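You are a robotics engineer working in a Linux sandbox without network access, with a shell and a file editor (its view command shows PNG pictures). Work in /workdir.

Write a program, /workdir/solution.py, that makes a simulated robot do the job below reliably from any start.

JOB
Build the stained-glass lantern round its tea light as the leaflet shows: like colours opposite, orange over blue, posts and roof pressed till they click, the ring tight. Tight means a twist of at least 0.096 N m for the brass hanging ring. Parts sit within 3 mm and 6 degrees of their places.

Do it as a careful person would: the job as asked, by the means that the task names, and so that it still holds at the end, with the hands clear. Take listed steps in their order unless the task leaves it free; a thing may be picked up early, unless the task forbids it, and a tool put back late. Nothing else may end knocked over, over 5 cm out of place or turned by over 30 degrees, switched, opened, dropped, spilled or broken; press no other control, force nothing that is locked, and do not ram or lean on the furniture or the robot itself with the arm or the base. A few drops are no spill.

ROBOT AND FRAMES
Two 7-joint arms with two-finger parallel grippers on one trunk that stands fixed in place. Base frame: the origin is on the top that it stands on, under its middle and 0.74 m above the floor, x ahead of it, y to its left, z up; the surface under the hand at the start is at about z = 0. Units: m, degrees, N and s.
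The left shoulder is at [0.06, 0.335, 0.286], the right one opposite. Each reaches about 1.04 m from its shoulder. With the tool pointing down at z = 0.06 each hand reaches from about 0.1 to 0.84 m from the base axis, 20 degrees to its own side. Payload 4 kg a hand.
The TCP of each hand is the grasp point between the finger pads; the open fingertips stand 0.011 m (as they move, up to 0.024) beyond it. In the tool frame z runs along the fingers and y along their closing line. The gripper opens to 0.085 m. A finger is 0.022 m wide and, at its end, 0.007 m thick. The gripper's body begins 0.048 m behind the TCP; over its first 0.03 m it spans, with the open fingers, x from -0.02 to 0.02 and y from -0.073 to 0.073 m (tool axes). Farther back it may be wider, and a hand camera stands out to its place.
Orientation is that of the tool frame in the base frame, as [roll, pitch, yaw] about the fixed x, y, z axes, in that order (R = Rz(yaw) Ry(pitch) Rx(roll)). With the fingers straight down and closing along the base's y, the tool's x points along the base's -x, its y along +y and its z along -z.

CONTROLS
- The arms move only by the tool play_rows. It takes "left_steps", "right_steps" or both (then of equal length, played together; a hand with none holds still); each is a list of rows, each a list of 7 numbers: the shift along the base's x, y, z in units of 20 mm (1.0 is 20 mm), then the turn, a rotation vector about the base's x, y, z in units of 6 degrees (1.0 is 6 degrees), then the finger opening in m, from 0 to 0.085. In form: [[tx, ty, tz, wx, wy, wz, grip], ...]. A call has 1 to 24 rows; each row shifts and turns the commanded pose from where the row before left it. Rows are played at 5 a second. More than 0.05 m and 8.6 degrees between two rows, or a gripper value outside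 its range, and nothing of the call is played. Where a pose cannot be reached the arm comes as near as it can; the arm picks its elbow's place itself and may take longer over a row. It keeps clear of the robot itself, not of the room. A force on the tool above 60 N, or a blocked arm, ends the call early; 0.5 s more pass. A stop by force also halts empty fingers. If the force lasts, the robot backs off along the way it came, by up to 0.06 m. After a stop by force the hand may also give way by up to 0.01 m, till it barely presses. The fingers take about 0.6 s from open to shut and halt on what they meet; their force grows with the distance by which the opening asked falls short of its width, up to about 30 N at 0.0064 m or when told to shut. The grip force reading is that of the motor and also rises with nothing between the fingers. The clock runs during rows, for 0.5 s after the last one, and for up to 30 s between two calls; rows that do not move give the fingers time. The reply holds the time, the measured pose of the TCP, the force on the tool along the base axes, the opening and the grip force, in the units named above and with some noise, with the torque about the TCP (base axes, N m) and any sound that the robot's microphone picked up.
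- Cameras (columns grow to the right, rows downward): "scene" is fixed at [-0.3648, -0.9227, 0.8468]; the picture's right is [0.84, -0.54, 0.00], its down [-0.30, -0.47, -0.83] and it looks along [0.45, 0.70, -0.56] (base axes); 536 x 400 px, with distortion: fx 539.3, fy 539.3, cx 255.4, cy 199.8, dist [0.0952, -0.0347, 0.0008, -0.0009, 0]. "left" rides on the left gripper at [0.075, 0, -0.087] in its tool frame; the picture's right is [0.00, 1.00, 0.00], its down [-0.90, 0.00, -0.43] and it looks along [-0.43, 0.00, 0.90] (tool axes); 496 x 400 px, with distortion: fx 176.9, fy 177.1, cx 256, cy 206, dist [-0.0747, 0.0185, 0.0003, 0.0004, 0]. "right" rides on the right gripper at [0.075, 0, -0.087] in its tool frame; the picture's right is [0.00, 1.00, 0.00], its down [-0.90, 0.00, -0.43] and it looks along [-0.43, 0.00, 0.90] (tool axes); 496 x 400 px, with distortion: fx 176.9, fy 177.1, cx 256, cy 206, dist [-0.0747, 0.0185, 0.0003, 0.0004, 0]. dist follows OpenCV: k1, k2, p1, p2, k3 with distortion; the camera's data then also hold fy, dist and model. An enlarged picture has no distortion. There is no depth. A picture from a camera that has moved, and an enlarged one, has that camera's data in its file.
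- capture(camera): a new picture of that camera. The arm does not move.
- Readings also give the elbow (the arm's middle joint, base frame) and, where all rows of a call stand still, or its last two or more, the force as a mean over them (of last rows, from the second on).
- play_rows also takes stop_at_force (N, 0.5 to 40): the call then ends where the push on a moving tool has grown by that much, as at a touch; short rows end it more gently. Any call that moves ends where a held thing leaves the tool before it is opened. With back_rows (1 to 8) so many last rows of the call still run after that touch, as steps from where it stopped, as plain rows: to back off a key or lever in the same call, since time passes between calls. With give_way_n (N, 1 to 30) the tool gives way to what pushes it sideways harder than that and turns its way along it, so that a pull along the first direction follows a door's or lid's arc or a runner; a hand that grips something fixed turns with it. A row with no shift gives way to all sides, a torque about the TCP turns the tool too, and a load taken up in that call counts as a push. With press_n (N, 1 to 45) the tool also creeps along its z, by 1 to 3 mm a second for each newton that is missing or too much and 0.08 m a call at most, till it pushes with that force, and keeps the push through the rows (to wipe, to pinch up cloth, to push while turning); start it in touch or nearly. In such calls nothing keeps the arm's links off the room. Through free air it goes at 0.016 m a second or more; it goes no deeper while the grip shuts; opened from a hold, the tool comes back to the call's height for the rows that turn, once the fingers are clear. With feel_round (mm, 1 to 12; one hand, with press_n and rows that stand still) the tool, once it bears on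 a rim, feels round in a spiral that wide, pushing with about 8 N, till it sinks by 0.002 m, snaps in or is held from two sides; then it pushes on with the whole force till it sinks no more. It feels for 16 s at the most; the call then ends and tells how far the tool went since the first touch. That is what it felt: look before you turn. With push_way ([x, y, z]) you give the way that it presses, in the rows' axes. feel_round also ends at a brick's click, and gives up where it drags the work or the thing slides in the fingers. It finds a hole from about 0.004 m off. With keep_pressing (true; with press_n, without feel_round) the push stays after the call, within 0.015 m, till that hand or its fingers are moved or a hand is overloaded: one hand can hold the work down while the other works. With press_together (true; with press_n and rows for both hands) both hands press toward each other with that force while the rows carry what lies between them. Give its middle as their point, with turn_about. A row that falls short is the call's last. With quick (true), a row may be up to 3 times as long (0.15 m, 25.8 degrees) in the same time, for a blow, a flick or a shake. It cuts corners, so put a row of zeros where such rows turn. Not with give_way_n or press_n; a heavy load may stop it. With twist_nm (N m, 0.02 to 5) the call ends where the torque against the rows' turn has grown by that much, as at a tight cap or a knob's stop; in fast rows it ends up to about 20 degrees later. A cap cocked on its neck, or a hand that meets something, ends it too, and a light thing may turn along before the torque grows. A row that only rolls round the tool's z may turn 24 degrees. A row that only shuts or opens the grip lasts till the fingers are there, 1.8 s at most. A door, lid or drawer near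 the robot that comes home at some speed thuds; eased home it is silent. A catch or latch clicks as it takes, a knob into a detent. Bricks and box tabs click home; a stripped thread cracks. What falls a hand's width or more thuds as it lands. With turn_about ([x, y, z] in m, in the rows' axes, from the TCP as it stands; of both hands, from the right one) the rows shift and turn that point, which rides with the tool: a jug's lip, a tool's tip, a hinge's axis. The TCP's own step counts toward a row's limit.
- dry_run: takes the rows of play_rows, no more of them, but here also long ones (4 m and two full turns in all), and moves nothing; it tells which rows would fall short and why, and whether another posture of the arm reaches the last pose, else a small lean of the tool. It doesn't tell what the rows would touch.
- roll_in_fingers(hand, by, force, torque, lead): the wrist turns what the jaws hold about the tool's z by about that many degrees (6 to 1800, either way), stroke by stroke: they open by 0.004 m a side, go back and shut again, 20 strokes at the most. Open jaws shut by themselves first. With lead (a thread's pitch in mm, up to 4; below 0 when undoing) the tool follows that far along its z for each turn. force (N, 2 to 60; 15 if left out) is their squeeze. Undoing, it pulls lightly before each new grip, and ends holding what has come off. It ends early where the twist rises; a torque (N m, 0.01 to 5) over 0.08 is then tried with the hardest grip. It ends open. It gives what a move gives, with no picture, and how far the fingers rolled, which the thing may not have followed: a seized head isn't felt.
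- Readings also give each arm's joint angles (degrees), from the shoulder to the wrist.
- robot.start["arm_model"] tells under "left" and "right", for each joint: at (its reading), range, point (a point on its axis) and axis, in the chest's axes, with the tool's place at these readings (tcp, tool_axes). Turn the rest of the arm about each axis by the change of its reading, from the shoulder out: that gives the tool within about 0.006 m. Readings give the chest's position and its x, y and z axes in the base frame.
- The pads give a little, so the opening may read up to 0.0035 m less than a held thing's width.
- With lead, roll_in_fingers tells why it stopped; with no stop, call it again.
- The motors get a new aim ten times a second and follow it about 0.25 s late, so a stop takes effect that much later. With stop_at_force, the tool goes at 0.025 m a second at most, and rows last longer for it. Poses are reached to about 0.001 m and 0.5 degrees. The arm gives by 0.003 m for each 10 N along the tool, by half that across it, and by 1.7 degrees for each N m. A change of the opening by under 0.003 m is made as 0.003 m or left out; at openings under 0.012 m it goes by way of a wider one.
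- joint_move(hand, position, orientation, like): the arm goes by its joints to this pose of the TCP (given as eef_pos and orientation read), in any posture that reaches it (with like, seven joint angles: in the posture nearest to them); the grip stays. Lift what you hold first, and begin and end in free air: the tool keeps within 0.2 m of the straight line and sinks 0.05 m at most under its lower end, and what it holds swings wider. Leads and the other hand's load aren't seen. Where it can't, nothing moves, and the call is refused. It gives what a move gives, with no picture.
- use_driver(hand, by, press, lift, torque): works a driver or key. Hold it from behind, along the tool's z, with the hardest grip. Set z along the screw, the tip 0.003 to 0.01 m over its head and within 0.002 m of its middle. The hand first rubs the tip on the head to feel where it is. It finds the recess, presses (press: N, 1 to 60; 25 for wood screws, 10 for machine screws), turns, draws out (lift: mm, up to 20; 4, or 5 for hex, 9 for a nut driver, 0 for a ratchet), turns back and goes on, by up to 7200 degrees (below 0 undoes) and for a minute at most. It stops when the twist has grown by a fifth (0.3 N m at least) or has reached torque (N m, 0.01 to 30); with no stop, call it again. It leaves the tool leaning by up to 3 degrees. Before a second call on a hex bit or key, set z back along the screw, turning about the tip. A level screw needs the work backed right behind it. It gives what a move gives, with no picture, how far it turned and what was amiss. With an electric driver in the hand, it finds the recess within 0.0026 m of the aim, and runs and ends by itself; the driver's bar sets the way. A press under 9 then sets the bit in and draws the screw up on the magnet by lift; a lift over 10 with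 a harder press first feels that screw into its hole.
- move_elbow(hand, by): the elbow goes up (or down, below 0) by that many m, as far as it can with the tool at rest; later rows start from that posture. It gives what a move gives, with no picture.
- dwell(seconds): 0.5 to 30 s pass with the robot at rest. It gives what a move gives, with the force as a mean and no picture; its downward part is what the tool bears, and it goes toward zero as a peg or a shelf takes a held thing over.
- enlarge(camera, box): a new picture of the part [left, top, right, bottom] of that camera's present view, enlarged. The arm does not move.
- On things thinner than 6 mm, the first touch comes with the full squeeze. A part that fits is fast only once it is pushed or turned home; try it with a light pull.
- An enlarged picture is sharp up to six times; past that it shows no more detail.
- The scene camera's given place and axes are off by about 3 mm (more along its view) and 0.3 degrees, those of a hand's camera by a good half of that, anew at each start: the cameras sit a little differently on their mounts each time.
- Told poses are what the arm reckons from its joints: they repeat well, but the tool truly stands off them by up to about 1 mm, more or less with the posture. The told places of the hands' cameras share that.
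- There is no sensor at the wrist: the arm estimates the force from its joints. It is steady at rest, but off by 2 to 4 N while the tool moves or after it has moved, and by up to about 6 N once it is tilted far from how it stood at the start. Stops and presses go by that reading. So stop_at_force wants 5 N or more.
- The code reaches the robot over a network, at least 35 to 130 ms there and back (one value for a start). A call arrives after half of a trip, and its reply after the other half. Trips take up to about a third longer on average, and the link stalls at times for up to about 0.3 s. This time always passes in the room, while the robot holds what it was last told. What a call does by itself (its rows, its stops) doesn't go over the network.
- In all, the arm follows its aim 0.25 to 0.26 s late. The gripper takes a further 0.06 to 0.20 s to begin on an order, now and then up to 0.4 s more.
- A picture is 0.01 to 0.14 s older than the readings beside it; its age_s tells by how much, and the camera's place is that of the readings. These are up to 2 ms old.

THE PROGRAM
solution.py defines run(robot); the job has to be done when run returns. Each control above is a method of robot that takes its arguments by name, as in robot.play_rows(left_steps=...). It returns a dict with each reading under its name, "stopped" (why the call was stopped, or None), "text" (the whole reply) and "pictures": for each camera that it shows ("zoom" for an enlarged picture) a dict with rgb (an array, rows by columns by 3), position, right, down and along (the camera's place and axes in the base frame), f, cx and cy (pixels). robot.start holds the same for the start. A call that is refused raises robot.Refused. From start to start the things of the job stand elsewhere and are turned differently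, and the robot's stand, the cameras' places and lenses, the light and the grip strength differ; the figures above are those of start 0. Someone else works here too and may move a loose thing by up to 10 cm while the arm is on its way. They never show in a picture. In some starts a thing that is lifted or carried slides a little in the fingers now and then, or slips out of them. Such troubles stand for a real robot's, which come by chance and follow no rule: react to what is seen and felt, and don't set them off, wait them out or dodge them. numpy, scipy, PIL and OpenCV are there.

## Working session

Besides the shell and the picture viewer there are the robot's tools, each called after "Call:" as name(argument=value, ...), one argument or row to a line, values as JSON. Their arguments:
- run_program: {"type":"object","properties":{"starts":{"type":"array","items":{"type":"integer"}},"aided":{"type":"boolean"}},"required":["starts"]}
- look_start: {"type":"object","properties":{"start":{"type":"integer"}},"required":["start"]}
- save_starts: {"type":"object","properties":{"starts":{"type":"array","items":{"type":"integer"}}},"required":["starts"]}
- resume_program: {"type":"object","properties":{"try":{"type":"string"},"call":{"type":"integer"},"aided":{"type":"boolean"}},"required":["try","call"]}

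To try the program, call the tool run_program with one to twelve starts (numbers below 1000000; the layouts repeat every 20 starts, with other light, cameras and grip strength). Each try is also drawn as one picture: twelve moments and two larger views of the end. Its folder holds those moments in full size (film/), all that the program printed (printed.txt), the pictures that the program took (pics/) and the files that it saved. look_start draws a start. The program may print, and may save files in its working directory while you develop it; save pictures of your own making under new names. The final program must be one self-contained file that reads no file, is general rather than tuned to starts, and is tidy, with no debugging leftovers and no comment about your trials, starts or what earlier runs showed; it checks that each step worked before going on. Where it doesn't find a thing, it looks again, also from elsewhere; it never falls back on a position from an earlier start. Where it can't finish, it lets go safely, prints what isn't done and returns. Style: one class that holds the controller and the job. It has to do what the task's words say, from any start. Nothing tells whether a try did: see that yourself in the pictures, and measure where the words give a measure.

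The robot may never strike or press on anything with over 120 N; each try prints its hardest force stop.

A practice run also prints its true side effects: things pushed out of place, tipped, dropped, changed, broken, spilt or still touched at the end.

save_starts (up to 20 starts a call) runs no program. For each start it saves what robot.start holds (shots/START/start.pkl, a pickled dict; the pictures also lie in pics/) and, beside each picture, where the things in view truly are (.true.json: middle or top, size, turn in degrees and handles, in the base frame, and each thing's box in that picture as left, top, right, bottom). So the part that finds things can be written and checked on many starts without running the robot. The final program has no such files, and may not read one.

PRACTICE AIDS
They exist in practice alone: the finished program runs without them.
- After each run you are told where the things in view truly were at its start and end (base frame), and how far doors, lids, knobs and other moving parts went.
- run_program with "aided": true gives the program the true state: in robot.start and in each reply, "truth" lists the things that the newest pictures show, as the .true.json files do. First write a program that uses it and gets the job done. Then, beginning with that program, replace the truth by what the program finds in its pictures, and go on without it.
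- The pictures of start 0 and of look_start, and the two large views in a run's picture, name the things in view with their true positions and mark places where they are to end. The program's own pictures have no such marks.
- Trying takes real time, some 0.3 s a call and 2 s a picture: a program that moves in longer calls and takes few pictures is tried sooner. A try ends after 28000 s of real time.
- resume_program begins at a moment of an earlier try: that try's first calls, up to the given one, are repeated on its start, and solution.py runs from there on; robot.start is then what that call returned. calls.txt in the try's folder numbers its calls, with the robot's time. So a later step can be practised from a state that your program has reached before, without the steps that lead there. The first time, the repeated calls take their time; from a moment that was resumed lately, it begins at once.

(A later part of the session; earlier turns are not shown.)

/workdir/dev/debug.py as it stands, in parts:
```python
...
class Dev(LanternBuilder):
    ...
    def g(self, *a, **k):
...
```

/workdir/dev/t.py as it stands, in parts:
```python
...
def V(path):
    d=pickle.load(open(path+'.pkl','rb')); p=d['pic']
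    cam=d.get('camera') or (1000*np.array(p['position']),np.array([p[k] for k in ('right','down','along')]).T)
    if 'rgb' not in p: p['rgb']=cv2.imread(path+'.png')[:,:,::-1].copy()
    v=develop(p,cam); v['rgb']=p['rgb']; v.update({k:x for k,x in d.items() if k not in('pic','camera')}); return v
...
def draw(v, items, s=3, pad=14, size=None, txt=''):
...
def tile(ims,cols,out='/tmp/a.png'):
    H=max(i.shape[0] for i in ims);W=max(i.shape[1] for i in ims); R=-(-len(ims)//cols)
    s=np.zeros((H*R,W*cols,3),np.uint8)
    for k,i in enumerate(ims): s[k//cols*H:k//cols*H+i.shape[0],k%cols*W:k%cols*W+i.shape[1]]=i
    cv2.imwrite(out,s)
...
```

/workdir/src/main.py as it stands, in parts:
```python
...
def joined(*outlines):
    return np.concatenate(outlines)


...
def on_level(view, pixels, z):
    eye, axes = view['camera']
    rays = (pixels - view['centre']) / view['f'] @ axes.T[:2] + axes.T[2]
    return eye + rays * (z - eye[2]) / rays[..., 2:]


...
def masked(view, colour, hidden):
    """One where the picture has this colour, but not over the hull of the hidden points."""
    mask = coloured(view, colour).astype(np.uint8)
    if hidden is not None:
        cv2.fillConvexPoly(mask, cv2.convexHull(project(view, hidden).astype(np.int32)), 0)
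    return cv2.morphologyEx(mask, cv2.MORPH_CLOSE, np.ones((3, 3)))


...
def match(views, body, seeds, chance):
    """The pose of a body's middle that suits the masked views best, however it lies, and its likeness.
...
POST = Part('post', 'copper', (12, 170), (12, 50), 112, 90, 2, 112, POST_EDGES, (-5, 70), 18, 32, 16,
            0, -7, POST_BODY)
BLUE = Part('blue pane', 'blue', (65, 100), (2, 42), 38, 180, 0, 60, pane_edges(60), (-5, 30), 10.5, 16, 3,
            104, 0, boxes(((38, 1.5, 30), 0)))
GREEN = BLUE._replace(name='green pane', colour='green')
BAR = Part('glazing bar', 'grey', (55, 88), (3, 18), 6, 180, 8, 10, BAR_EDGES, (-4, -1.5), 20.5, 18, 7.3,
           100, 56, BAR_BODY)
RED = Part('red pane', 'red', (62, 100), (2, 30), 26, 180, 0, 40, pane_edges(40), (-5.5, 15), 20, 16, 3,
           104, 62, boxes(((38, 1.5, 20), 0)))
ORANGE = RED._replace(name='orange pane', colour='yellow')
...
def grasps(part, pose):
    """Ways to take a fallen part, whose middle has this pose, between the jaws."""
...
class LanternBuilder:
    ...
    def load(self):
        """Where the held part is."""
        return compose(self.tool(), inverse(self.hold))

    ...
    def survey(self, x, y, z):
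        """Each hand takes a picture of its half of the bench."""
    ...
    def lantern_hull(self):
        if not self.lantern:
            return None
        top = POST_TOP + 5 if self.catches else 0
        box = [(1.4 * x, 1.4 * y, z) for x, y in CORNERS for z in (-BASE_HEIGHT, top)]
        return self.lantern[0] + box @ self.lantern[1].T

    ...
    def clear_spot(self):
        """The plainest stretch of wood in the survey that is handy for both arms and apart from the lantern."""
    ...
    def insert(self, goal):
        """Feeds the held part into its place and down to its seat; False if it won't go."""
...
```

```bash
cd /workdir && sed -n 800,1140p src/main.py; cat dev/debug.py; cat dev/mk.sh; cat dev/e12.py; cat dev/t.py; cat dev/dig.sh
```

```text
        part = self.part
        mark, spans = POST_TOPS, {ALONG: 4, ACROSS: 4, YAW: 1.5}
        if part is TEA_LIGHT:
            mark = BASE_EDGES
        elif part is POST:
            mark, spans = SOCKET + (x, y, 0), {ALONG: 4, ACROSS: 4}
        elif part is ROOF:
            mark = NEAR_POST_TOPS
        elif part is RING:
            mark, spans = ROOF_EDGES + (0, 0, ROOF_SEAT), {ALONG: 4, ACROSS: 4}
        middle = compose(self.lantern, upright(x, y, 0))[0] if part is POST else self.lantern[0]
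        hover = compose(compose(self.lantern, upright(x, y, part.entry + HOVER + rise, yaw)), self.hold)
        self.travel(at_height(self.camera_at(middle, hover[1]), hover[0][2]))
        seen = not self.lost() and self.measure(mark, self.lantern, spans)
        self.lantern = seen or self.lantern
        return bool(seen)

    def in_place(self, part, goal):
        """Whether a picture shows the part at its goal; looks again from higher up if not."""
        for rise in (0, 30, 60):
            if rise:
                self.move(raised(self.aim[self.hand], 30))
            seen = self.measure(part.edges, goal, {ACROSS: 5} if part.period == 180 else {ALONG: 5, ACROSS: 5})
            if seen and distance(seen, goal) < 3:
                return True
        return False

    # ------------------------------------------------------------ handling

    def close_on(self, part, pose):
        """Comes down on the part under the hand and shuts the fingers; False if something is in the way."""
        grasp = compose(pose, grip_on(part))
        self.move(at_height(grasp, self.aim[self.hand][0][2]))
        if not self.move(raised(grasp, 3), step=5, stop_at_force=10):
            return False
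        self.move(grasp)
        self.set_grip(0)
        return self.gap() > 1.5

    def take_up(self, part, pose):
        """Notes how the gripped part sits and draws it out of its rack; False if it didn't come along."""
        offset, axes = compose(inverse(pose), self.tool())
        self.part = part
        self.hold = offset * [1, 0, 1], pointing_down(0, np.degrees(np.arcsin(-axes[0, 2])))
        if not self.lost():
            self.check_hold()
        lift = max(27, (part.entry - part.seat + 5) * (distance(pose, self.lantern) < 70))
        return self.move(raised(self.aim[self.hand], lift), step=5) and not self.lost()

    def pick(self, part, pose):
        if self.close_on(part, pose) and self.take_up(part, pose):
            return True
        self.let_go(part)
        return False

    def let_go(self, part):
        self.part = None
        self.set_grip(part.opening)
        self.move(raised(self.aim[self.hand], part.top - part.tips[1] + 12), step=8)

    def lay_down(self):
        """Lowers whatever is in the hand onto a clear spot and lets go; a pane on its edge is tipped over."""
        self.part = None
        on_edge = self.gap() < 3.6
        spot = self.clear_spot(), pointing_down(0 if on_edge else 90 * SIDES[self.hand], 0)
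        self.travel(at_height(spot, self.ceiling + 100))
        self.move(raised(spot, 125))
        self.move(raised(spot, finger_reach(self.gap())), step=4, trim=0, stop_at_force=7)
        self.set_grip(min(self.gap() + 14, 85))
        aside = np.array([0, 35 * on_edge * np.sign(spot[0][1] - self.lantern[0][1]), 12])
        self.move((self.aim[self.hand][0] + aside, spot[1]), at_height(spot, self.ceiling), step=10)

    def grab(self, grasp):
        """Feels its way down round a fallen part and lifts it; None if it was blocked, False if it missed."""
        self.use(grasp.hand)
        opening = self.grip[self.hand] = min(grasp.width + 18, 85)
        deepest = backed((grasp.middle, grasp.axes), finger_reach(opening) - 7)
        above = backed(deepest, max(30, (grasp.middle[2] - self.board - 90) / grasp.axes[2, 2]))
        for tool in (above, deepest):
            hull = (tool[0] + HAND_HULL @ tool[1].T - self.lantern[0]) @ self.lantern[1]
            if (hull[:, 2] < 5).any() or ((abs(hull[:, :2]).max(1) < 60) & (hull[:, 2] < POST_TOP + 8)).any():
                return None
        if not self.fly(above):
            self.park()
            return None
        if self.move(backed(deepest, 18), step=5, trim=0, stop_at_force=8):
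            self.move(deepest, step=2, trim=0, stop_at_force=8)
        held = None
        if np.linalg.norm(self.aim[self.hand][0] - deepest[0]) < 8.5 + 11 * abs(grasp.axes[2, 0]):
            self.move(backed(self.aim[self.hand], finger_reach(grasp.width) - finger_reach(opening)), trim=0)
            self.set_grip(0)
            held = (abs(self.gap() - grasp.width) < max(2, min(grasp.width / 2, 5))
                    and self.move(backed(self.aim[self.hand], 25), step=4, trim=0, stop_at_force=14))
            if not held:
                self.set_grip(opening)
        self.move(above, at_height(above, self.ceiling + 80), step=20)
        return held and self.gap() > 1.5

    def hand_over(self, part):
        """Stands the part, held by its ends, upright in the air, where the other hand takes it as from its rack."""
        giver = self.hand
        taker, = set(SIDES) - {giver}
        yaw = -90 * SIDES[giver]
        level = backed((raised(HANDOVER, side_height(part))[0], pointing_down(yaw, -90)), finger_reach(self.gap()) - 3)
        self.travel((level[0], pointing_down(yaw, 0)))
        self.move(level, level)
        self.hand = taker
        pose = self.inspect(part, HANDOVER)
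        taken = pose and self.close_on(part, pose)
        if not taken:
            self.let_go(part)
            self.park()
        self.hand = giver
        if taken:
            self.set_grip(85)
            level = backed(level, 150)
        self.move(level, level, (level[0], pointing_down(yaw, 0)), step=25)
        if taken:
            self.use(taker)
            if self.take_up(part, pose):
                return True
        self.lay_down()
        return False

    def retrieve(self, part, failed):
        """Takes up a part that has fallen over; True if that leaves it upright in a hand.

        One that can't be taken by its ends where it lies is only moved to a clear spot."""
        pose = self.find_fallen(part)
        for grasp in sorted(grasps(part, pose), key=lambda grasp: grasp.cost) if pose else []:
            if any(np.linalg.norm(grasp.middle - other.middle) < 6 and np.trace(grasp.axes.T @ other.axes) > 2.8
                   for other in failed):
                continue
            held = self.grab(grasp)
            if held and grasp.proper:
                return self.hand_over(part)
            if held:
                self.lay_down()
            if held is not None:
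                break
            failed.append(grasp)
        return False

    def fetch(self, part):
        """Gets such a part upright into a hand; looks again from elsewhere as long as that fails."""
        failed = []
        for count, viewpoint in enumerate([None] + 2 * VIEWPOINTS):
            if viewpoint:
                self.survey(*viewpoint)
            pose = self.find(part)
            if pose and self.pick(part, pose):
                return
            if part.body and count > bool(pose) and self.retrieve(part, failed):
                return
        raise RuntimeError(f'no {part.name} could be found and picked up')

    def carry(self, *poses, **options):
        """Takes the held part through the poses."""
        return self.move(*(compose(pose, self.hold) for pose in poses), **options)

    def line_up(self, entry):
        """Comes down to just over the entry in small steps, making up what the foot misses sideways."""
        self.carry(raised(entry, 7), step=10)
        bias = np.zeros(3)
        for count, rise in enumerate((4.5, 2.8, 1.5, 2.5, 1.5, 2.5, 1.5)):
            miss = (self.load()[0] - entry[0]) * [1, 1, 0]
            if count in (3, 5) and np.linalg.norm(miss) < 0.3:
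                break
            bias -= 0.6 * miss * (count > 0)
            self.carry(raised((entry[0] + bias, entry[1]), rise), trim=0)

    def sink(self, z, **options):
        """Lowers the held part's foot straight down towards this height; gives how far it stays above it."""
        foot = compose(self.aim[self.hand], inverse(self.hold))[0][2]
        self.move(raised(self.aim[self.hand], z - foot), trim=0, **options)
        return self.load()[0][2] - z

    def insert(self, goal):
        """Feeds the held part into its place and down to its seat; False if it won't go."""
        part = self.part
        depth = part.entry - part.seat
        entry = raised(goal, depth)
        self.carry(raised(entry, HOVER))
        if not self.check_slide():
            return False
        for nudge in NUDGES:
            self.line_up(compose(entry, upright(*nudge, 0)))
            if self.sink(entry[0][2] - 3, step=1) < 1.5 or part is RING:
                break
        else:
            return False
        start = self.aim[self.hand]
        for nudge in NUDGES:
            if any(nudge):
                self.move(at_height((start[0] + goal[1] @ (*nudge, 0), start[1]), self.tool()[0][2] + 2), trim=0)
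            if self.sink(goal[0][2] - 2, step=4, stop_at_force=8) < np.clip(depth / 3, 3.5, 10) or part is RING:
                return True
        return False

    def secure(self, goal):
        """Makes the seated part fast in the way that it takes; False if it didn't catch."""
        if self.part is RING:
            return self.start_thread(goal)
        if self.part not in (POST, ROOF):
            self.ease_off()
            return True
        clicks = self.clicks
        self.press(32 if self.part is POST else 40)
        self.catches += self.clicks > clicks
        return self.clicks > clicks

    def reseat_posts(self, near):
        """Presses posts that have popped out of their catches home again."""
        tops = [compose(self.lantern, upright(x, y, POST_TOP)) for x, y in CORNERS[:self.catches]]
        for top in sorted(tops, key=lambda top: distance(top, near)):
            if self.clicks < self.catches:
                self.prod(top, 26)

    def start_thread(self, goal):
        """Gives the ring half a turn under a light push; True if a light pull then finds it fast."""
        foot = at_height(goal, self.load()[0][2] - 1.2)
        self.carry(foot, screwed(foot, 90), screwed(foot, 180), trim=0)
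        height = self.tool()[0][2]
        self.move(at_height(self.aim[self.hand], height + 2.5), trim=0)
        fast = self.tool()[0][2] - height < 1.0
        self.ease_off()
        return fast

    def loop_lead(self, guess, span):
        """By how much the ring's loop is turned anticlockwise from the hand."""
        load = self.load()
        seen = self.measure(LOOP_EDGES, turned(load, guess), {ALONG: 3, ACROSS: 2.5, YAW: span})
        return wrap(heading(seen) - heading(load), 180) if seen else None

    def tighten(self, goal):
        """Screws the ring down till the pads, at their hardest grip, slip round on its nut.

        That takes over twice the twist asked for. The loop must not be jammed against the pads,
        so they grip some way back, and a picture after each step shows whether it has followed."""
        foot = screwed(goal, 180)
        self.part, self.hold = None, grip_on(RING)
        yaw, lead, stalls = -180, 0, 0
        for _ in range(70):
            if lead is None or lead > 12 - RING_LEAD or yaw - RING_STEP < -200:
                self.set_grip(RING.opening)
                lead = self.loop_lead(0, 60) if lead is None else lead
                if lead is None:
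                    raise RuntimeError('the ring was not to be seen on its stud')
                back = wrap(yaw + lead + RING_LEAD + 65, 180) - 65 - yaw
                self.carry(foot, turned(foot, back / 2), turned(foot, back), turn=22)
                self.set_grip(0)
                foot, yaw, lead = turned(foot, back), yaw + back, -RING_LEAD
            self.carry(foot, screwed(foot, RING_STEP), turn=16, trim=0)
            foot, yaw = screwed(foot, RING_STEP), yaw - RING_STEP
            before, lead = lead, self.loop_lead(lead + RING_STEP / 2, 35)
            stalls = stalls + 1 if lead is not None and lead - before > RING_STEP * 2 / 3 else 0
            if stalls == 2:
                return
        raise RuntimeError('the ring did not get tight')

    def place(self, x, y, across):
        """Takes the held part to its place and makes it fast there; gives that place, or None if it failed."""
        part = self.part
        yaw = 90 * SIDES[self.hand] * across + 90 * (part is RING)
        for rise in (0, 15, 30):
            seen = self.sight(x, y, yaw, rise)
            goal = compose(self.lantern, upright(x, y, part.seat, yaw))
            if seen:
                if self.insert(goal) and self.secure(goal) and not self.lost():
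                    return goal
                self.sink(goal[0][2] + part.entry - part.seat + HOVER, step=5)
            if self.lost():
                break
            self.check_slide()
            self.check_hold()
        self.spots[part.name] = [goal] * int(self.gap() < 1.5 and distance(self.tool(), goal) < 40)
        if self.gap() < 1.5:
            self.let_go(part)
        else:
            self.lay_down()
        return None

    def mount_part(self, part, x, y, across):
        for _ in range(4):
            self.fetch(part)
            goal = self.place(x, y, across)
            if goal:
                break
        else:
            raise RuntimeError(f'the {part.name} would not go into its place')
        if part is RING:
            self.tighten(goal)
        self.let_go(part)
        self.ceiling = max(self.ceiling, goal[0][2] + part.top + 25)
        if part is not RING and not self.in_place(part, goal):
            raise RuntimeError(f'the {part.name} is not to be seen in its place')
        if part not in (ROOF, RING):
            self.reseat_posts(goal)
        if self.clicks < self.catches:
            raise RuntimeError('a catch has come open')

    def build(self):
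        for viewpoint in VIEWPOINTS:
            self.survey(*viewpoint)
            base = self.find(BASE)
            if base:
                break
        else:
            raise RuntimeError('the base was not to be seen')
        for _ in self.both_hands():
            base = self.feel_base(base)
        self.lantern = upright(*base[0], wrap(heading(base), 90))
        self.board = base[0][2] - BASE_HEIGHT
        self.ceiling = base[0][2] + POST_TOP + 25
        for step in STEPS:
            self.mount_part(*step)
            self.done += 1

    def withdraw(self):
        if self.part:
            self.lay_down()
        elif self.grip.get(self.hand) == 0:
            self.let_go(RING)
        self.use(None)

    def run(self):
        for stage in (self.build, self.withdraw):
            try:
                stage()
            except (RuntimeError, self.robot.Refused) as trouble:
                print(f'Stopped: {trouble}.')
        missing = ', '.join(step[0].name for step in STEPS[self.done:])
        print(f'Not done: {missing}.' if missing else 'The lantern is built.')


def run(robot):
    LanternBuilder(robot).run()


# ======== development layer
import pickle as _pickle, traceback as _tb
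np.set_printoptions(precision=2, suppress=True, linewidth=200)
_fit = fit
_LAST = {}
def fit(view, edges, pose, spans):
    found, q = _fit(view, edges, pose, spans)
    if view is _LAST.get('view'):
        self = _LAST['dev']
        self.rec.update(edges=edges, guess=pose, spans=spans, found=found, q=q)
        self.rec.setdefault('fits', []).append((edges, pose, spans, found, q))
        _pickle.dump(self.rec, open(self.name + '.pkl', 'wb'))
        _log(f'  M {self.name} q={q:.2f} at {found[0]} yaw {heading(found):.1f} change {_rel(pose, found)}')
    return found, q
def _rel(a, b):
    d = compose(inverse(a), b); return np.r_[d[0], np.degrees(Rotation.from_matrix(d[1]).as_rotvec())]
_LOG = open('log.txt', 'w')
def _log(*a): print(*a, file=_LOG, flush=True)
class Dev(LanternBuilder):
    n = 0; calls = 0; where = ()
    def call(self, control, **a):
        r = super().call(control, **a); self.calls += 1
        h = self.hand; L = self.reading
        if control == 'enlarge': self.raw = r['pictures']['zoom']
        else:
            rows = a.get(h + '_steps', [])
            foot = ''
            if self.part: foot = f'foot {self.load()[0]} rot {np.degrees(Rotation.from_matrix(self.load()[1]).as_rotvec())}'
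            _log(f'    #{self.calls} t{L["t"]} {"/".join(self.where[1:])} {h[0]} n{len(rows)} tcp {self.tool()[0]} {foot} F{L[h + "_wrist_force"]} Tz {L[h + "_torque"][2]} op {1000 * L[h + "_opening"]:.1f} J {np.round(L[h + "_joint angles"]).astype(int)}')
        if r.get('heard') or (r.get('stopped') and 'as much as was asked' not in r['stopped']):
            _log(f'  !! #{self.calls} t{L["t"]} step {self.done} {"/".join(self.where)} heard={r.get("heard")} clicks={self.clicks} stopped={r.get("stopped")}')
        return r
    def picture(self, box):
        v = super().picture(box); self.n += 1
        self.name = f'p{self.n:03d}_{self.done:02d}_{self.where[-1] if self.where else ""}'
        cv2.imwrite(self.name + '.png', self.raw['rgb'][:, :, ::-1])
        self.rec = {'pic': {k: x for k, x in self.raw.items() if k != 'rgb'}, 'camera': v['camera'], 'tool': self.tool(), 'hand': self.hand,
                    'hold': self.hold if self.part else None, 'part': STEPS[min(self.done, 18)][0].name, 'truth': self.reading.get('truth'), 'lantern': self.lantern}
        _pickle.dump(self.rec, open(self.name + '.pkl', 'wb'))
        return v
    def close_up(self, *a):
        v = super().close_up(*a); _LAST['view'] = v; _LAST['dev'] = self
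        return v
def _wrap(name):
    f = getattr(LanternBuilder, name)
    def g(self, *a, **k):
        self.where += (name,)
        if name == 'mount_part':
            _log(f'== step {self.done} {a[0].name} {a[1:]} call {self.calls} t {self.reading["t"]}')
            _pickle.dump({k: v for k, v in vars(self).items() if k in ('aim', 'grip', 'mount', 'hand', 'lantern', 'board', 'ceiling', 'clicks', 'catches', 'done', 'calls', 'n')}, open(f'state{self.done:02d}.pkl', 'wb'))
        try:
            h0 = self.hold
            r = f(self, *a, **k)
            if name == 'check_slide' and abs(h0[0][2] - self.hold[0][2]) > 0.5: _log(f'  !! #{self.calls} step {self.done} slide {self.hold[0][2] - h0[0][2]:.1f}')
            if r is False or (r is None and name == 'inspect'): _log(f'  !! #{self.calls} step {self.done} {name} -> {r}')
            if name in ('prod', 'loop_lead'): _log(f'  R {name} {r}')
            if name == 'sink': _log(f'  S sink left {r:.1f}')
            return r
        finally:
            self.where = self.where[:-1]
    setattr(Dev, name, g)
for _n in [n for n in vars(LanternBuilder) if callable(getattr(LanternBuilder, n)) and n not in
           ('__init__', 'call', 'tool', 'load', 'lost', 'wound_up', 'fly', 'close_up', 'shift_camera', 'both_hands', 'rows_to', 'move', 'picture', 'measure', 'camera_at', 'carry', 'run', 'build', 'likely_spots')]:
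    _wrap(_n)
def run(robot):
    d = Dev(robot)
    try:
        d.run()
    except Exception:
        print(_tb.format_exc())
    print('t', d.reading['t'], 'calls', d.calls, 'pictures', d.n, 'clicks', d.clicks)
#!/bin/bash
cd /workdir; if [ "$1" = final ]; then cp src/main.py solution.py; else cat src/main.py dev/debug.py $@ > solution.py; fi; python3 -m pyflakes solution.py 2>/dev/null | grep -v redefinition; python3 -c "import ast;ast.parse(open('/workdir/solution.py').read())"


def run(robot):
    d = Dev(robot)
    seed = int(abs(robot.start['left_eef_pos'][0]) * 1e5) % 1000
    rng = np.random.default_rng(seed)
    try:
        base = d.find(BASE)
        for _ in d.both_hands():
            base = d.feel_base(base)
        d.lantern = upright(*base[0], wrap(heading(base), 90)); d.board = base[0][2] - BASE_HEIGHT; d.ceiling = base[0][2] + POST_TOP + 25
        _pickle.dump({k: v for k, v in vars(d).items() if k in ('mount', 'lantern', 'board', 'ceiling')}, open('calib.pkl', 'wb'))
        for part in (TEA_LIGHT, RING, BAR, BAR, BLUE, GREEN, POST, POST, ORANGE, RED):
            d.spots[part.name] = d.spots.get(part.name) or d.likely_spots(part)
        for part in (TEA_LIGHT, RING, BAR, BAR, BLUE, GREEN, POST, POST, ORANGE, RED):
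            if not d.spots[part.name]: continue
            spot = d.spots[part.name].pop(0)
            d.use('left' if spot[0][1] > -50 else 'right')
            pose = d.inspect(part, spot)
            if not pose or not d.pick(part, pose):
                print('no pick', part.name); continue
            start = d.aim[d.hand]; level = d.ceiling + d.hold[0][2]
            goal = compose(compose(d.lantern, upright(0, 0, 129, 90 * SIDES[d.hand] * rng.integers(2) * (part is not POST))), d.hold)
            rows = [r for g in [at_height(start, level)] * 2 + [at_height(goal, level)] for r in d.rows_to(g, 40, 8)]
            k = int(rng.integers(0, max(2, len(rows) - 3)))
            rows = [list(r) for r in rows[:k + 3]]
            for r in rows[k:]: r[6] = (part.held + 6) / 1000
            d.part = None; d.grip[d.hand] = part.held + 6
            r = d.call('play_rows', **{d.hand + '_steps': rows}); d.aim[d.hand] = d.tool()
            print('dropped', part.name, 'from', pose[0].round(), 'row', k, 'heard', r.get('heard'))
        for vp in VIEWPOINTS[:2]:
            d.survey(*vp)
            for v in d.surveys: pass
        for t in d.reading['truth']: print(t)
        _pickle.dump({k: v for k, v in vars(d).items() if k in ('aim', 'grip', 'mount', 'hand', 'lantern', 'board', 'ceiling', 'clicks', 'catches', 'done', 'calls', 'n')}, open('stateX.pkl', 'wb'))
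    except Exception:
        print(_tb.format_exc())
    print('t', d.reading['t'], 'calls', d.calls, 'pictures', d.n, 'clicks', d.clicks)
import sys, pickle, glob; sys.path.insert(0,'/workdir/src')
from main import *
np.set_printoptions(precision=2,suppress=True,linewidth=220)
def V(path):
    d=pickle.load(open(path+'.pkl','rb')); p=d['pic']
    cam=d.get('camera') or (1000*np.array(p['position']),np.array([p[k] for k in ('right','down','along')]).T)
    if 'rgb' not in p: p['rgb']=cv2.imread(path+'.png')[:,:,::-1].copy()
    v=develop(p,cam); v['rgb']=p['rgb']; v.update({k:x for k,x in d.items() if k not in('pic','camera')}); return v
def tool(v,h): return 1000*np.array(v['read'][h+'_eef_pos']), spin('xyz',v['read'][h+'_orientation'])
def draw(v, items, s=3, pad=14, size=None, txt=''):
    E=[project(v,p[0]+e@p[1].T) for e,p in items]
    A=np.concatenate(E).reshape(-1,2); lo=np.clip(A.min(0)-pad,0,[480,380]).astype(int); hi=np.clip(A.max(0)+pad,lo+10,[495,393]).astype(int)
    im=v['rgb'][lo[1]:hi[1],lo[0]:hi[0],::-1]
    if size: s=min(size[0]/im.shape[1],size[1]/im.shape[0])
    im=cv2.resize((255*(im/255.)**0.75).astype(np.uint8),None,fx=s,fy=s,interpolation=cv2.INTER_CUBIC)
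    for k,e in enumerate(E):
        for a,b in (e-lo+0.5)*s-0.5:
            m=(a+b)/2; a=m+(a-m)*.5; b=m+(b-m)*.5
            cv2.line(im,tuple((a*16).astype(int)),tuple((b*16).astype(int)),[(255,255,0),(255,0,255),(0,255,255)][k%3],1,cv2.LINE_AA,4)
    if size:
        o=np.zeros((size[1],size[0],3),np.uint8); o[:im.shape[0],:im.shape[1]]=im[:size[1],:size[0]]; im=o
    cv2.putText(im,txt,(2,12),0,0.4,(0,0,0),3); cv2.putText(im,txt,(2,12),0,0.4,(255,255,255),1)
    return im
def tile(ims,cols,out='/tmp/a.png'):
    H=max(i.shape[0] for i in ims);W=max(i.shape[1] for i in ims); R=-(-len(ims)//cols)
    s=np.zeros((H*R,W*cols,3),np.uint8)
    for k,i in enumerate(ims): s[k//cols*H:k//cols*H+i.shape[0],k%cols*W:k%cols*W+i.shape[1]]=i
    cv2.imwrite(out,s)
def rel(a,b):
    d=compose(inverse(a),b); return np.r_[d[0],np.degrees(Rotation.from_matrix(d[1]).as_rotvec())]
def misses(view, edges, pose, width=2.0):
    steps=np.arange(-4.5,4.6,0.25)
    middles, normals, half = drawn(view, edges, pose)
    grid = middles[:, None] + steps[:, None] * normals[:, None]
    profile = sum(cv2.remap(view['planes'], (grid + t * half[:, None]).astype(np.float32), None, cv2.INTER_CUBIC, borderMode=cv2.BORDER_REPLICATE) for t in (-0.7, 0, 0.7))
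    slope = np.linalg.norm(profile[:, 2:] - profile[:, :-2], axis=2)
    peak=(slope*np.exp(-(steps[1:-1]/width)**2/4)).argmax(1); m=steps[1:-1][peak]
    return m, normals, support(view,middles+m[:,None]*normals,normals)
#!/bin/bash
for d in "$@"; do echo; echo "######## $d"; grep -E '^==|!!|  S |R prod' $d/log.txt | grep -v "heard=.*snap.* stopped=None" | cut -c1-220 | awk '/^==/{printf "\n%s %s%s t%s:",$3,$4,$5,$NF; next} /  S /{printf " %s",$NF; next} {printf "\n   %s",$0}'; echo; cat $d/printed.txt; done
```

```bash
cd /workdir && ls runs/018_start3 | tail -30; cat runs/018_start3/printed.txt | cut -c1-260; cat dev/est2.py | head -90
```

```text
p032_00_inspect.pkl
p032_00_inspect.png
p033_00_inspect.pkl
p033_00_inspect.png
p034_00_check_hold.pkl
p034_00_check_hold.png
p035_00_inspect.pkl
p035_00_inspect.png
p036_00_inspect.pkl
p036_00_inspect.png
p037_00_check_hold.pkl
p037_00_check_hold.png
p038_00_inspect.pkl
p038_00_inspect.png
p039_00_inspect.pkl
p039_00_inspect.png
p040_00_check_hold.pkl
p040_00_check_hold.png
p041_00_survey.pkl
p041_00_survey.png
p042_00_survey.pkl
p042_00_survey.png
p043_00_survey.pkl
p043_00_survey.png
p044_00_survey.pkl
p044_00_survey.png
pics
printed.txt
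solution.py
stateX.pkl
dropped tea light from [320. 200.  15.] row 3 heard thud
dropped ring from [320. 279.  15.] row 0 heard None
dropped glazing bar from [212. 245.  23.] row 7 heard thud
dropped glazing bar from [212. 285.  23.] row 1 heard None
dropped blue pane from [212. 110.  15.] row 2 heard None
dropped green pane from [213. 200.  15.] row 4 heard thud
dropped post from [ 272. -365.   17.] row 8 heard thud
dropped post from [ 216. -365.   17.] row 2 heard thud
dropped orange pane from [ 213. -213.   15.] row 7 heard thud
dropped red pane from [ 212. -255.   15.] row 6 heard None
{'name': 'white tea light', 'centre': [0.32, 0.2, 0.023], 'size': [0.038, 0.038, 0.016], 'yaw': -90.0, 'tilt': 0, 'foot_top_z': [0.015, 0.031]}
{'name': 'tall blue pane', 'centre': [0.213, 0.065, 0.045], 'size': [0.076, 0.003, 0.06], 'yaw': 0.0, 'tilt': 0, 'foot_top_z': [0.015, 0.075]}
{'name': 'grey glazing bar', 'centre': [0.222, 0.091, 0.02], 'size': [0.076, 0.007, 0.01], 'yaw': -4.0, 'tilt': 0, 'foot_top_z': [0.015, 0.025]}
{'name': 'short orange pane', 'centre': [0.213, -0.164, 0.035], 'size': [0.076, 0.003, 0.04], 'yaw': 0.0, 'tilt': 3, 'foot_top_z': [0.015, 0.055]}
{'name': 'tall blue pane', 'centre': [0.217, 0.11, 0.059], 'size': [0.076, 0.003, 0.06], 'yaw': 0.0, 'tilt': 11, 'foot_top_z': [0.023, 0.096]}
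{'name': 'grey glazing bar', 'centre': [0.213, 0.298, 0.019], 'size': [0.076, 0.007, 0.01], 'yaw': -6.0, 'tilt': 90, 'foot_top_z': [0.015, 0.022]}
{'name': 'short orange pane', 'centre': [0.185, -0.191, 0.025], 'size': [0.076, 0.003, 0.04], 'yaw': -1.0, 'tilt': 62, 'foot_top_z': [0.015, 0.036]}
{'name': 'tall green pane', 'centre': [0.213, 0.155, 0.045], 'size': [0.076, 0.003, 0.06], 'yaw': 0.0, 'tilt': 0, 'foot_top_z': [0.015, 0.075]}
{'name': 'grey glazing bar', 'centre': [0.213, 0.325, 0.028], 'size': [0.076, 0.007, 0.01], 'yaw': 0.0, 'tilt': 0, 'foot_top_z': [0.023, 0.033]}
{'name': 'short red pane', 'centre': [0.206, -0.132, 0.02], 'size': [0.076, 0.003, 0.04], 'yaw': 0.0, 'tilt': 80, 'foot_top_z': [0.015, 0.025]}
{'name': 'tall green pane', 'centre': [0.216, 0.193, 0.041], 'size': [0.076, 0.003, 0.06], 'yaw': 0.0, 'tilt': 90, 'foot_top_z': [0.039, 0.042]}
{'name': 'grey glazing bar', 'centre': [0.213, 0.365, 0.028], 'size': [0.076, 0.007, 0.01], 'yaw': 0.0, 'tilt': 0, 'foot_top_z': [0.023, 0.033]}
{'name': 'short red pane', 'centre': [0.213, -0.3, 0.035], 'size': [0.076, 0.003, 0.04], 'yaw': 0.0, 'tilt': 0, 'foot_top_z': [0.015, 0.055]}
{'name': 'grooved lantern post', 'centre': [0.278, -0.217, 0.043], 'size': [0.016, 0.016, 0.112], 'yaw': -119.0, 'tilt': 69, 'foot_top_z': [0.012, 0.074]}
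{'name': 'grooved lantern post', 'centre': [0.273, -0.425, 0.073], 'size': [0.016, 0.016, 0.112], 'yaw': -90.0, 'tilt': 0, 'foot_top_z': [0.017, 0.129]}
{'name': 'grooved lantern post', 'centre': [0.218, -0.429, 0.036], 'size': [0.016, 0.016, 0.112], 'yaw': -89.0, 'tilt': 82, 'foot_top_z': [0.021, 0.051]}
t 205.3 calls 154 pictures 44 clicks 0
import sys; sys.path.insert(0,'/workdir/dev')
from t import *
import time
from itertools import product, combinations
def box(half, rise=0):
    pieces, outward = [], []
    for a, b in combinations(np.array(list(product((-1, 1), repeat=3))), 2):
        if (a != b).sum() == 1:
            count = int(np.ceil(np.linalg.norm((a - b) * half) / 12))
            stops = np.linspace(a, b, count + 1) * half + rise * UP
            pieces += zip(stops[:-1], stops[1:]); outward += [(a + b) / 2] * count
    return np.array(pieces), np.array(outward)
SH = {'post': [np.concatenate(x) for x in zip(box((7.9, 7.9, 52), 4), box((4, 4, 4), -52))], 'bar': box((34, 3.65, 5)), 'tall': box((38, 1.5, 30)), 'short': box((38, 1.5, 20))}
def likeness(views, sh, O, A, gap, wo):
    e, outward = sh; tot = 0
    pts = np.concatenate([e[:, 0], e[:, 1], e.mean(1) - gap * outward, e.mean(1) + gap * outward])
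    pts = O[:, None] + pts @ A.transpose(0, 2, 1)
    for v in views:
        a, b, inner, outer = np.split(project(v, pts), 4, 1)
        length = np.linalg.norm(b - a, axis=2) + 1e-9
        weight = length * (np.sign(np.einsum('ni,nij->nj', v['camera'][0] - O, A)) @ outward.T == 0)
        s = support(v, (a + b) / 2, (b - a)[..., ::-1] * [1, -1] / length[..., None]) + (sample(v['mask'], inner) - wo * sample(v['mask'], outer))[..., 0]
        tot = tot + (s * weight).sum(1) / weight.sum(1)
    return tot / len(views)
def blurred(v, mask, px):
    return {**v, 'slopes': cv2.GaussianBlur(v['slopes'], (0, 0), px), 'mask': cv2.GaussianBlur(mask.astype(np.float32), (0, 0), px)[..., None]}
def locate(views, masks, name, near, rng, N=20000, wo=0.6):
    sh = SH[name]
    v = views[0]
    pts = on_level(v, np.argwhere(masks[0])[:, ::-1], 30); keep = np.linalg.norm(pts[:, :2] - near, axis=1) < 60
    pix = np.argwhere(masks[0])[:, ::-1][keep]
    if not len(pix): return None, 0
    O = on_level(v, pix[rng.integers(len(pix), size=N)], rng.uniform(2, 60, (N, 1)))
    A = Rotation.random(N, random_state=1).as_matrix()
    half = abs(sh[0]).max((0, 1)); lever = np.sqrt((half ** 2).sum() - half ** 2)
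    for keep, step in ((300, 5), (150, 4), (80, 3), (40, 2), (20, 1.2), (10, .7), (4, .4)):
        vs = [blurred(v, m, max(0.3, 0.5 * step * v['f'] / v['camera'][0][2])) for v, m in zip(views, masks)]
        gap = min(1 + step / 2, 3)
        s = likeness(vs, sh, O, A, gap, wo); i = np.argsort(-s)[:keep]; O, A, s = O[i], A[i], s[i]
        for _ in range(40):
            O2 = O + rng.normal(0, step / 2, O.shape) * [1, 1, 2]; A2 = A @ Rotation.from_rotvec(rng.normal(0, step / 2, O.shape) / lever).as_matrix()
            s2 = likeness(vs, sh, O2, A2, gap, wo); b = s2 > s; O[b], A[b], s[b] = O2[b], A2[b], s2[b]
    i = s.argmax(); return (O[i], A[i]), s[i]
KIND = {'grey glazing bar': ('bar', 'grey'), 'grooved lantern post': ('post', 'copper'), 'tall blue pane': ('tall', 'blue'), 'tall green pane': ('tall', 'green'), 'short red pane': ('short', 'red'), 'short orange pane': ('short', 'yellow')}
if __name__ == '__main__':
    ims = []; rng = np.random.default_rng(0)
    for s in (3, 4, 5, 6):
        vs = [V(g[:-4]) for g in sorted(glob.glob(f'runs/018_start{s}/p*survey.png'))[-4:]]
        for t in vs[-1]['truth']:
            if t['name'] not in KIND or t['tilt'] < 8: continue
            c = 1000 * np.array(t['centre']); name, col = KIND[t['name']]
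            views = [v for v in vs if (v['hand'] == 'left') == (c[1] > -50)]
            masks = [coloured(v, col) for v in views]
            t0 = time.time(); P, q = locate(views, masks, name, c[:2], rng)
            if P is None: print(s, t['name'], 'none'); continue
            tilt = np.degrees(np.arccos(P[1][2, 2]))
            print(s, t['name'], c, t['yaw'], t['tilt'], '| err', P[0] - c, f'yaw {heading(P):.0f} tilt {tilt:.0f} q {q:.2f} {time.time() - t0:.1f}s')
            ims.append(draw(views[0], [(SH[name][0], P)], size=(220, 220), txt=f'{s} {q:.2f}'))
    tile(ims, 7)
```

```bash
cd /workdir && cat > dev/o1.py <<'EOF'
import sys; sys.path.insert(0,'/workdir/dev')
from t import *
import time
KIND = {'grey glazing bar': BAR, 'grooved lantern post': POST, 'tall blue pane': BLUE, 'tall green pane': GREEN, 'short red pane': RED, 'short orange pane': ORANGE}
ims=[]
for s in (3,4,5,6):
    G=sorted(glob.glob(f'runs/018_start{s}/p*survey.png'))
    vs=[V(g[:-4]) for g in G]
    wood={}
    for v in vs:
        wood.setdefault(v['hand'], np.median(v['tint'][:len(v['tint'])*2//3],(0,1)))
        v['tint']=v['tint']-wood[v['hand']]
    b=LanternBuilder.__new__(LanternBuilder); b.__dict__.update(pickle.load(open(f'runs/018_start{s}/stateX.pkl','rb')))
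    b.surveys=vs[-4:-2]; b.chance=np.random.default_rng(0)
    print(s,'clear',b.clear_spot())
    for t in vs[-1]['truth']:
        if t['name'] not in KIND or t['tilt']<8: continue
        part=KIND[t['name']]; c=1000*np.array(t['centre'])
        views=[{**v,'mask':masked(v,part.colour,b.lantern_hull())} for v in vs[-4:] if (v['hand']=='left')==(c[1]>-50)]
        seeds=[]
        for view in views:
            pixels=np.argwhere(view['mask'])[:,::-1]
            pixels=pixels[np.linalg.norm(on_level(view,pixels,30)[:,:2]-c[:2],axis=1)<55]
            if len(pixels): seeds.append(on_level(view,b.chance.choice(pixels,7000),b.chance.uniform(0,70,(7000,1))))
        if not seeds: print('  none',t['name']); continue
        t0=time.time(); P,q=match(views,part.body,joined(*seeds),b.chance); t1=time.time()
        gs=sorted(grasps(part,P),key=lambda g:g.cost)
        print(' ',t['name'],c,t['yaw'],t['tilt'],'| err',P[0]-c,f'q {q:.2f} {t1-t0:.1f}s grasps {len(gs)} {time.time()-t1:.1f}s', [(round(g.cost,1),g.hand[0],int(g.width),'P'*bool(g.proper)) for g in gs[:3]])
        ims.append(draw(views[0],[(part.body[0],P)],size=(220,220),txt=f'{s} {q:.2f}'))
tile(ims,7)
EOF
python3 dev/o1.py
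```

```text
3 clear [326.   70.   14.6]
  tall blue pane [217. 110.  59.] 0.0 11 | err [-0.78 -1.73 -0.92] q 1.65 1.4s grasps 217 0.0s [(np.float64(-0.9), 'l', 3, ''), (np.float64(-0.9), 'r', 3, ''), (np.float64(-0.9), 'l', 3, '')]
  grey glazing bar [213. 298.  19.] -6.0 90 | err [-1.88 26.15 10.27] q 1.38 1.1s grasps 69 0.0s [(np.float64(1.8), 'r', 76, 'P'), (np.float64(1.8), 'r', 76, 'P'), (np.float64(2.0), 'r', 10, '')]
  short orange pane [ 185. -191.   25.] -1.0 62 | err [-4.8  -2.58 -1.37] q 1.67 1.2s grasps 98 0.0s [(np.float64(-0.6), 'l', 76, 'P'), (np.float64(-0.6), 'r', 76, 'P'), (np.float64(-0.6), 'l', 76, 'P')]
  short red pane [ 206. -132.   20.] 0.0 80 | err [-3.33 -1.37  3.  ] q 1.78 1.0s grasps 98 0.0s [(np.float64(-0.6), 'l', 76, 'P'), (np.float64(-0.6), 'l', 76, 'P'), (np.float64(0.4), 'l', 76, '')]
  tall green pane [216. 193.  41.] 0.0 90 | err [-0.51 -1.46  3.49] q 1.77 1.4s grasps 94 0.0s [(np.float64(-1.2), 'r', 76, 'P'), (np.float64(-1.2), 'r', 76, 'P'), (np.float64(0.6), 'r', 60, '')]
  grooved lantern post [ 278. -217.   43.] -119.0 69 | err [-2.4  -0.53  3.85] q 1.07 1.4s grasps 138 0.0s [(np.float64(0.4), 'r', 15, ''), (np.float64(0.6), 'l', 15, ''), (np.float64(0.6), 'l', 15, '')]
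  grooved lantern post [ 218. -429.   36.] -89.0 82 | err [-0.1   2.03  4.93] q 1.39 1.7s grasps 86 0.0s [(np.float64(1.5), 'r', 15, ''), (np.float64(1.5), 'r', 15, ''), (np.float64(1.7), 'r', 15, '')]
4 clear [344.   50.   14.8]
  grey glazing bar [209. 278.  19.] 0.0 90 | err [ 3.9  48.04  6.36] q 1.38 1.3s grasps 70 0.0s [(np.float64(1.3), 'l', 10, ''), (np.float64(2.0), 'r', 76, 'P'), (np.float64(2.0), 'r', 76, 'P')]
  tall blue pane [44. 68.  2.] -46.0 90 | err [-3.   -1.23 -4.94] q 1.82 1.2s grasps 113 0.0s [(np.float64(-1.4), 'r', 76, 'P'), (np.float64(-1.4), 'l', 76, 'P'), (np.float64(-1.4), 'r', 76, 'P')]
  short orange pane [ 203. -122.   26.] -51.0 98 | err [-0.59 -0.07  0.77] q 1.42 1.1s grasps 94 0.0s [(np.float64(0.1), 'l', 76, 'P'), (np.float64(1.0), 'l', 40, ''), (np.float64(1.0), 'l', 40, '')]
  short red pane [ 212. -225.   26.] 0.0 59 | err [0.52 0.92 3.62] q 1.57 1.2s grasps 53 0.0s [(np.float64(1.2), 'l', 76, ''), (np.float64(1.2), 'l', 76, ''), (np.float64(1.5), 'l', 76, '')]
  tall green pane [274. 113.  42.] 81.0 91 | err [-0.9  -0.22  1.03] q 1.78 1.3s grasps 77 0.0s [(np.float64(0.4), 'l', 60, ''), (np.float64(0.4), 'r', 60, ''), (np.float64(0.4), 'l', 60, '')]
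5 clear [326.   80.   15.1]
  grey glazing bar [213. 244.  28.] 0.0 22 | err [-1.92 13.5  -3.6 ] q 1.32 1.4s grasps 93 0.0s [(np.float64(0.7), 'r', 76, 'P'), (np.float64(0.7), 'r', 76, 'P'), (np.float64(1.3), 'l', 10, '')]
  tall blue pane [213. 124.  41.] 0.0 90 | err [ 0.49 15.05  3.96] q 1.42 1.4s grasps 139 0.0s [(np.float64(1.7), 'l', 76, ''), (np.float64(1.7), 'r', 76, ''), (np.float64(1.7), 'l', 76, '')]
  short red pane [ 219. -177.   32.] 0.0 33 | err [ 0.32 -0.51 -0.58] q 1.79 1.0s grasps 196 0.0s [(np.float64(1.2), 'l', 76, ''), (np.float64(1.2), 'l', 76, ''), (np.float64(1.7), 'l', 76, '')]
  tall green pane [224.  97.  44.] 0.0 90 | err [-0.92 -2.41 -6.17] q 1.73 1.4s grasps 121 0.0s [(np.float64(-1.3), 'l', 76, 'P'), (np.float64(-1.3), 'r', 76, 'P'), (np.float64(-1.3), 'l', 76, 'P')]
  grooved lantern post [ 213. -356.   44.] -64.0 65 | err [-0.22 -0.14 -0.6 ] q 1.32 1.4s grasps 61 0.0s [(np.float64(0.8), 'r', 15, ''), (np.float64(0.9), 'r', 15, ''), (np.float64(1.2), 'r', 15, '')]
  grooved lantern post [ 161. -383.   22.] -69.0 104 | err [51.56 26.74 20.24] q 1.32 1.4s grasps 53 0.0s [(np.float64(1.4), 'r', 15, ''), (np.float64(1.5), 'r', 15, ''), (np.float64(1.7), 'r', 15, '')]
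6 clear [320.  220.   14.7]
  grey glazing bar [212. 213.  19.] 0.0 90 | err [-2.68 -1.5  10.4 ] q 1.27 1.4s grasps 102 0.0s [(np.float64(0.5), 'r', 76, 'P'), (np.float64(0.5), 'r', 76, 'P'), (np.float64(0.9), 'r', 10, '')]
  tall blue pane [214.  29.  45.] 10.0 46 | err [-2.87 38.44 20.22] q 1.13 1.4s grasps 176 0.0s [(np.float64(0.2), 'l', 3, ''), (np.float64(0.2), 'l', 3, ''), (np.float64(0.2), 'r', 3, '')]
  grey glazing bar [221. 152.  76.] 0.0 32 | err [-1.85 -2.62 -0.19] q 1.43 1.1s grasps 141 0.0s [(np.float64(-1.4), 'l', 76, 'P'), (np.float64(-1.4), 'l', 76, 'P'), (np.float64(-1.4), 'r', 76, 'P')]
  short red pane [ 139. -254.   18.] -167.0 90 | err [-2.09 -0.07 -2.42] q 1.81 1.2s grasps 57 0.0s [(np.float64(1.2), 'l', 40, ''), (np.float64(1.4), 'l', 40, ''), (np.float64(1.4), 'l', 40, '')]
  tall green pane [210. 174.  40.] 0.0 36 | err [-0.57 -1.39  3.69] q 1.72 1.2s grasps 156 0.0s [(np.float64(0.8), 'r', 76, ''), (np.float64(0.8), 'r', 76, ''), (np.float64(1.6), 'l', 76, '')]
  grooved lantern post [ 264. -178.   30.] -81.0 95 | err [ -6.07   0.27 -22.71] q 1.21 1.7s grasps 98 0.0s [(np.float64(-0.9), 'r', 15, 'P'), (np.float64(-0.5), 'l', 15, 'P'), (np.float64(0.4), 'r', 15, '')]
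```

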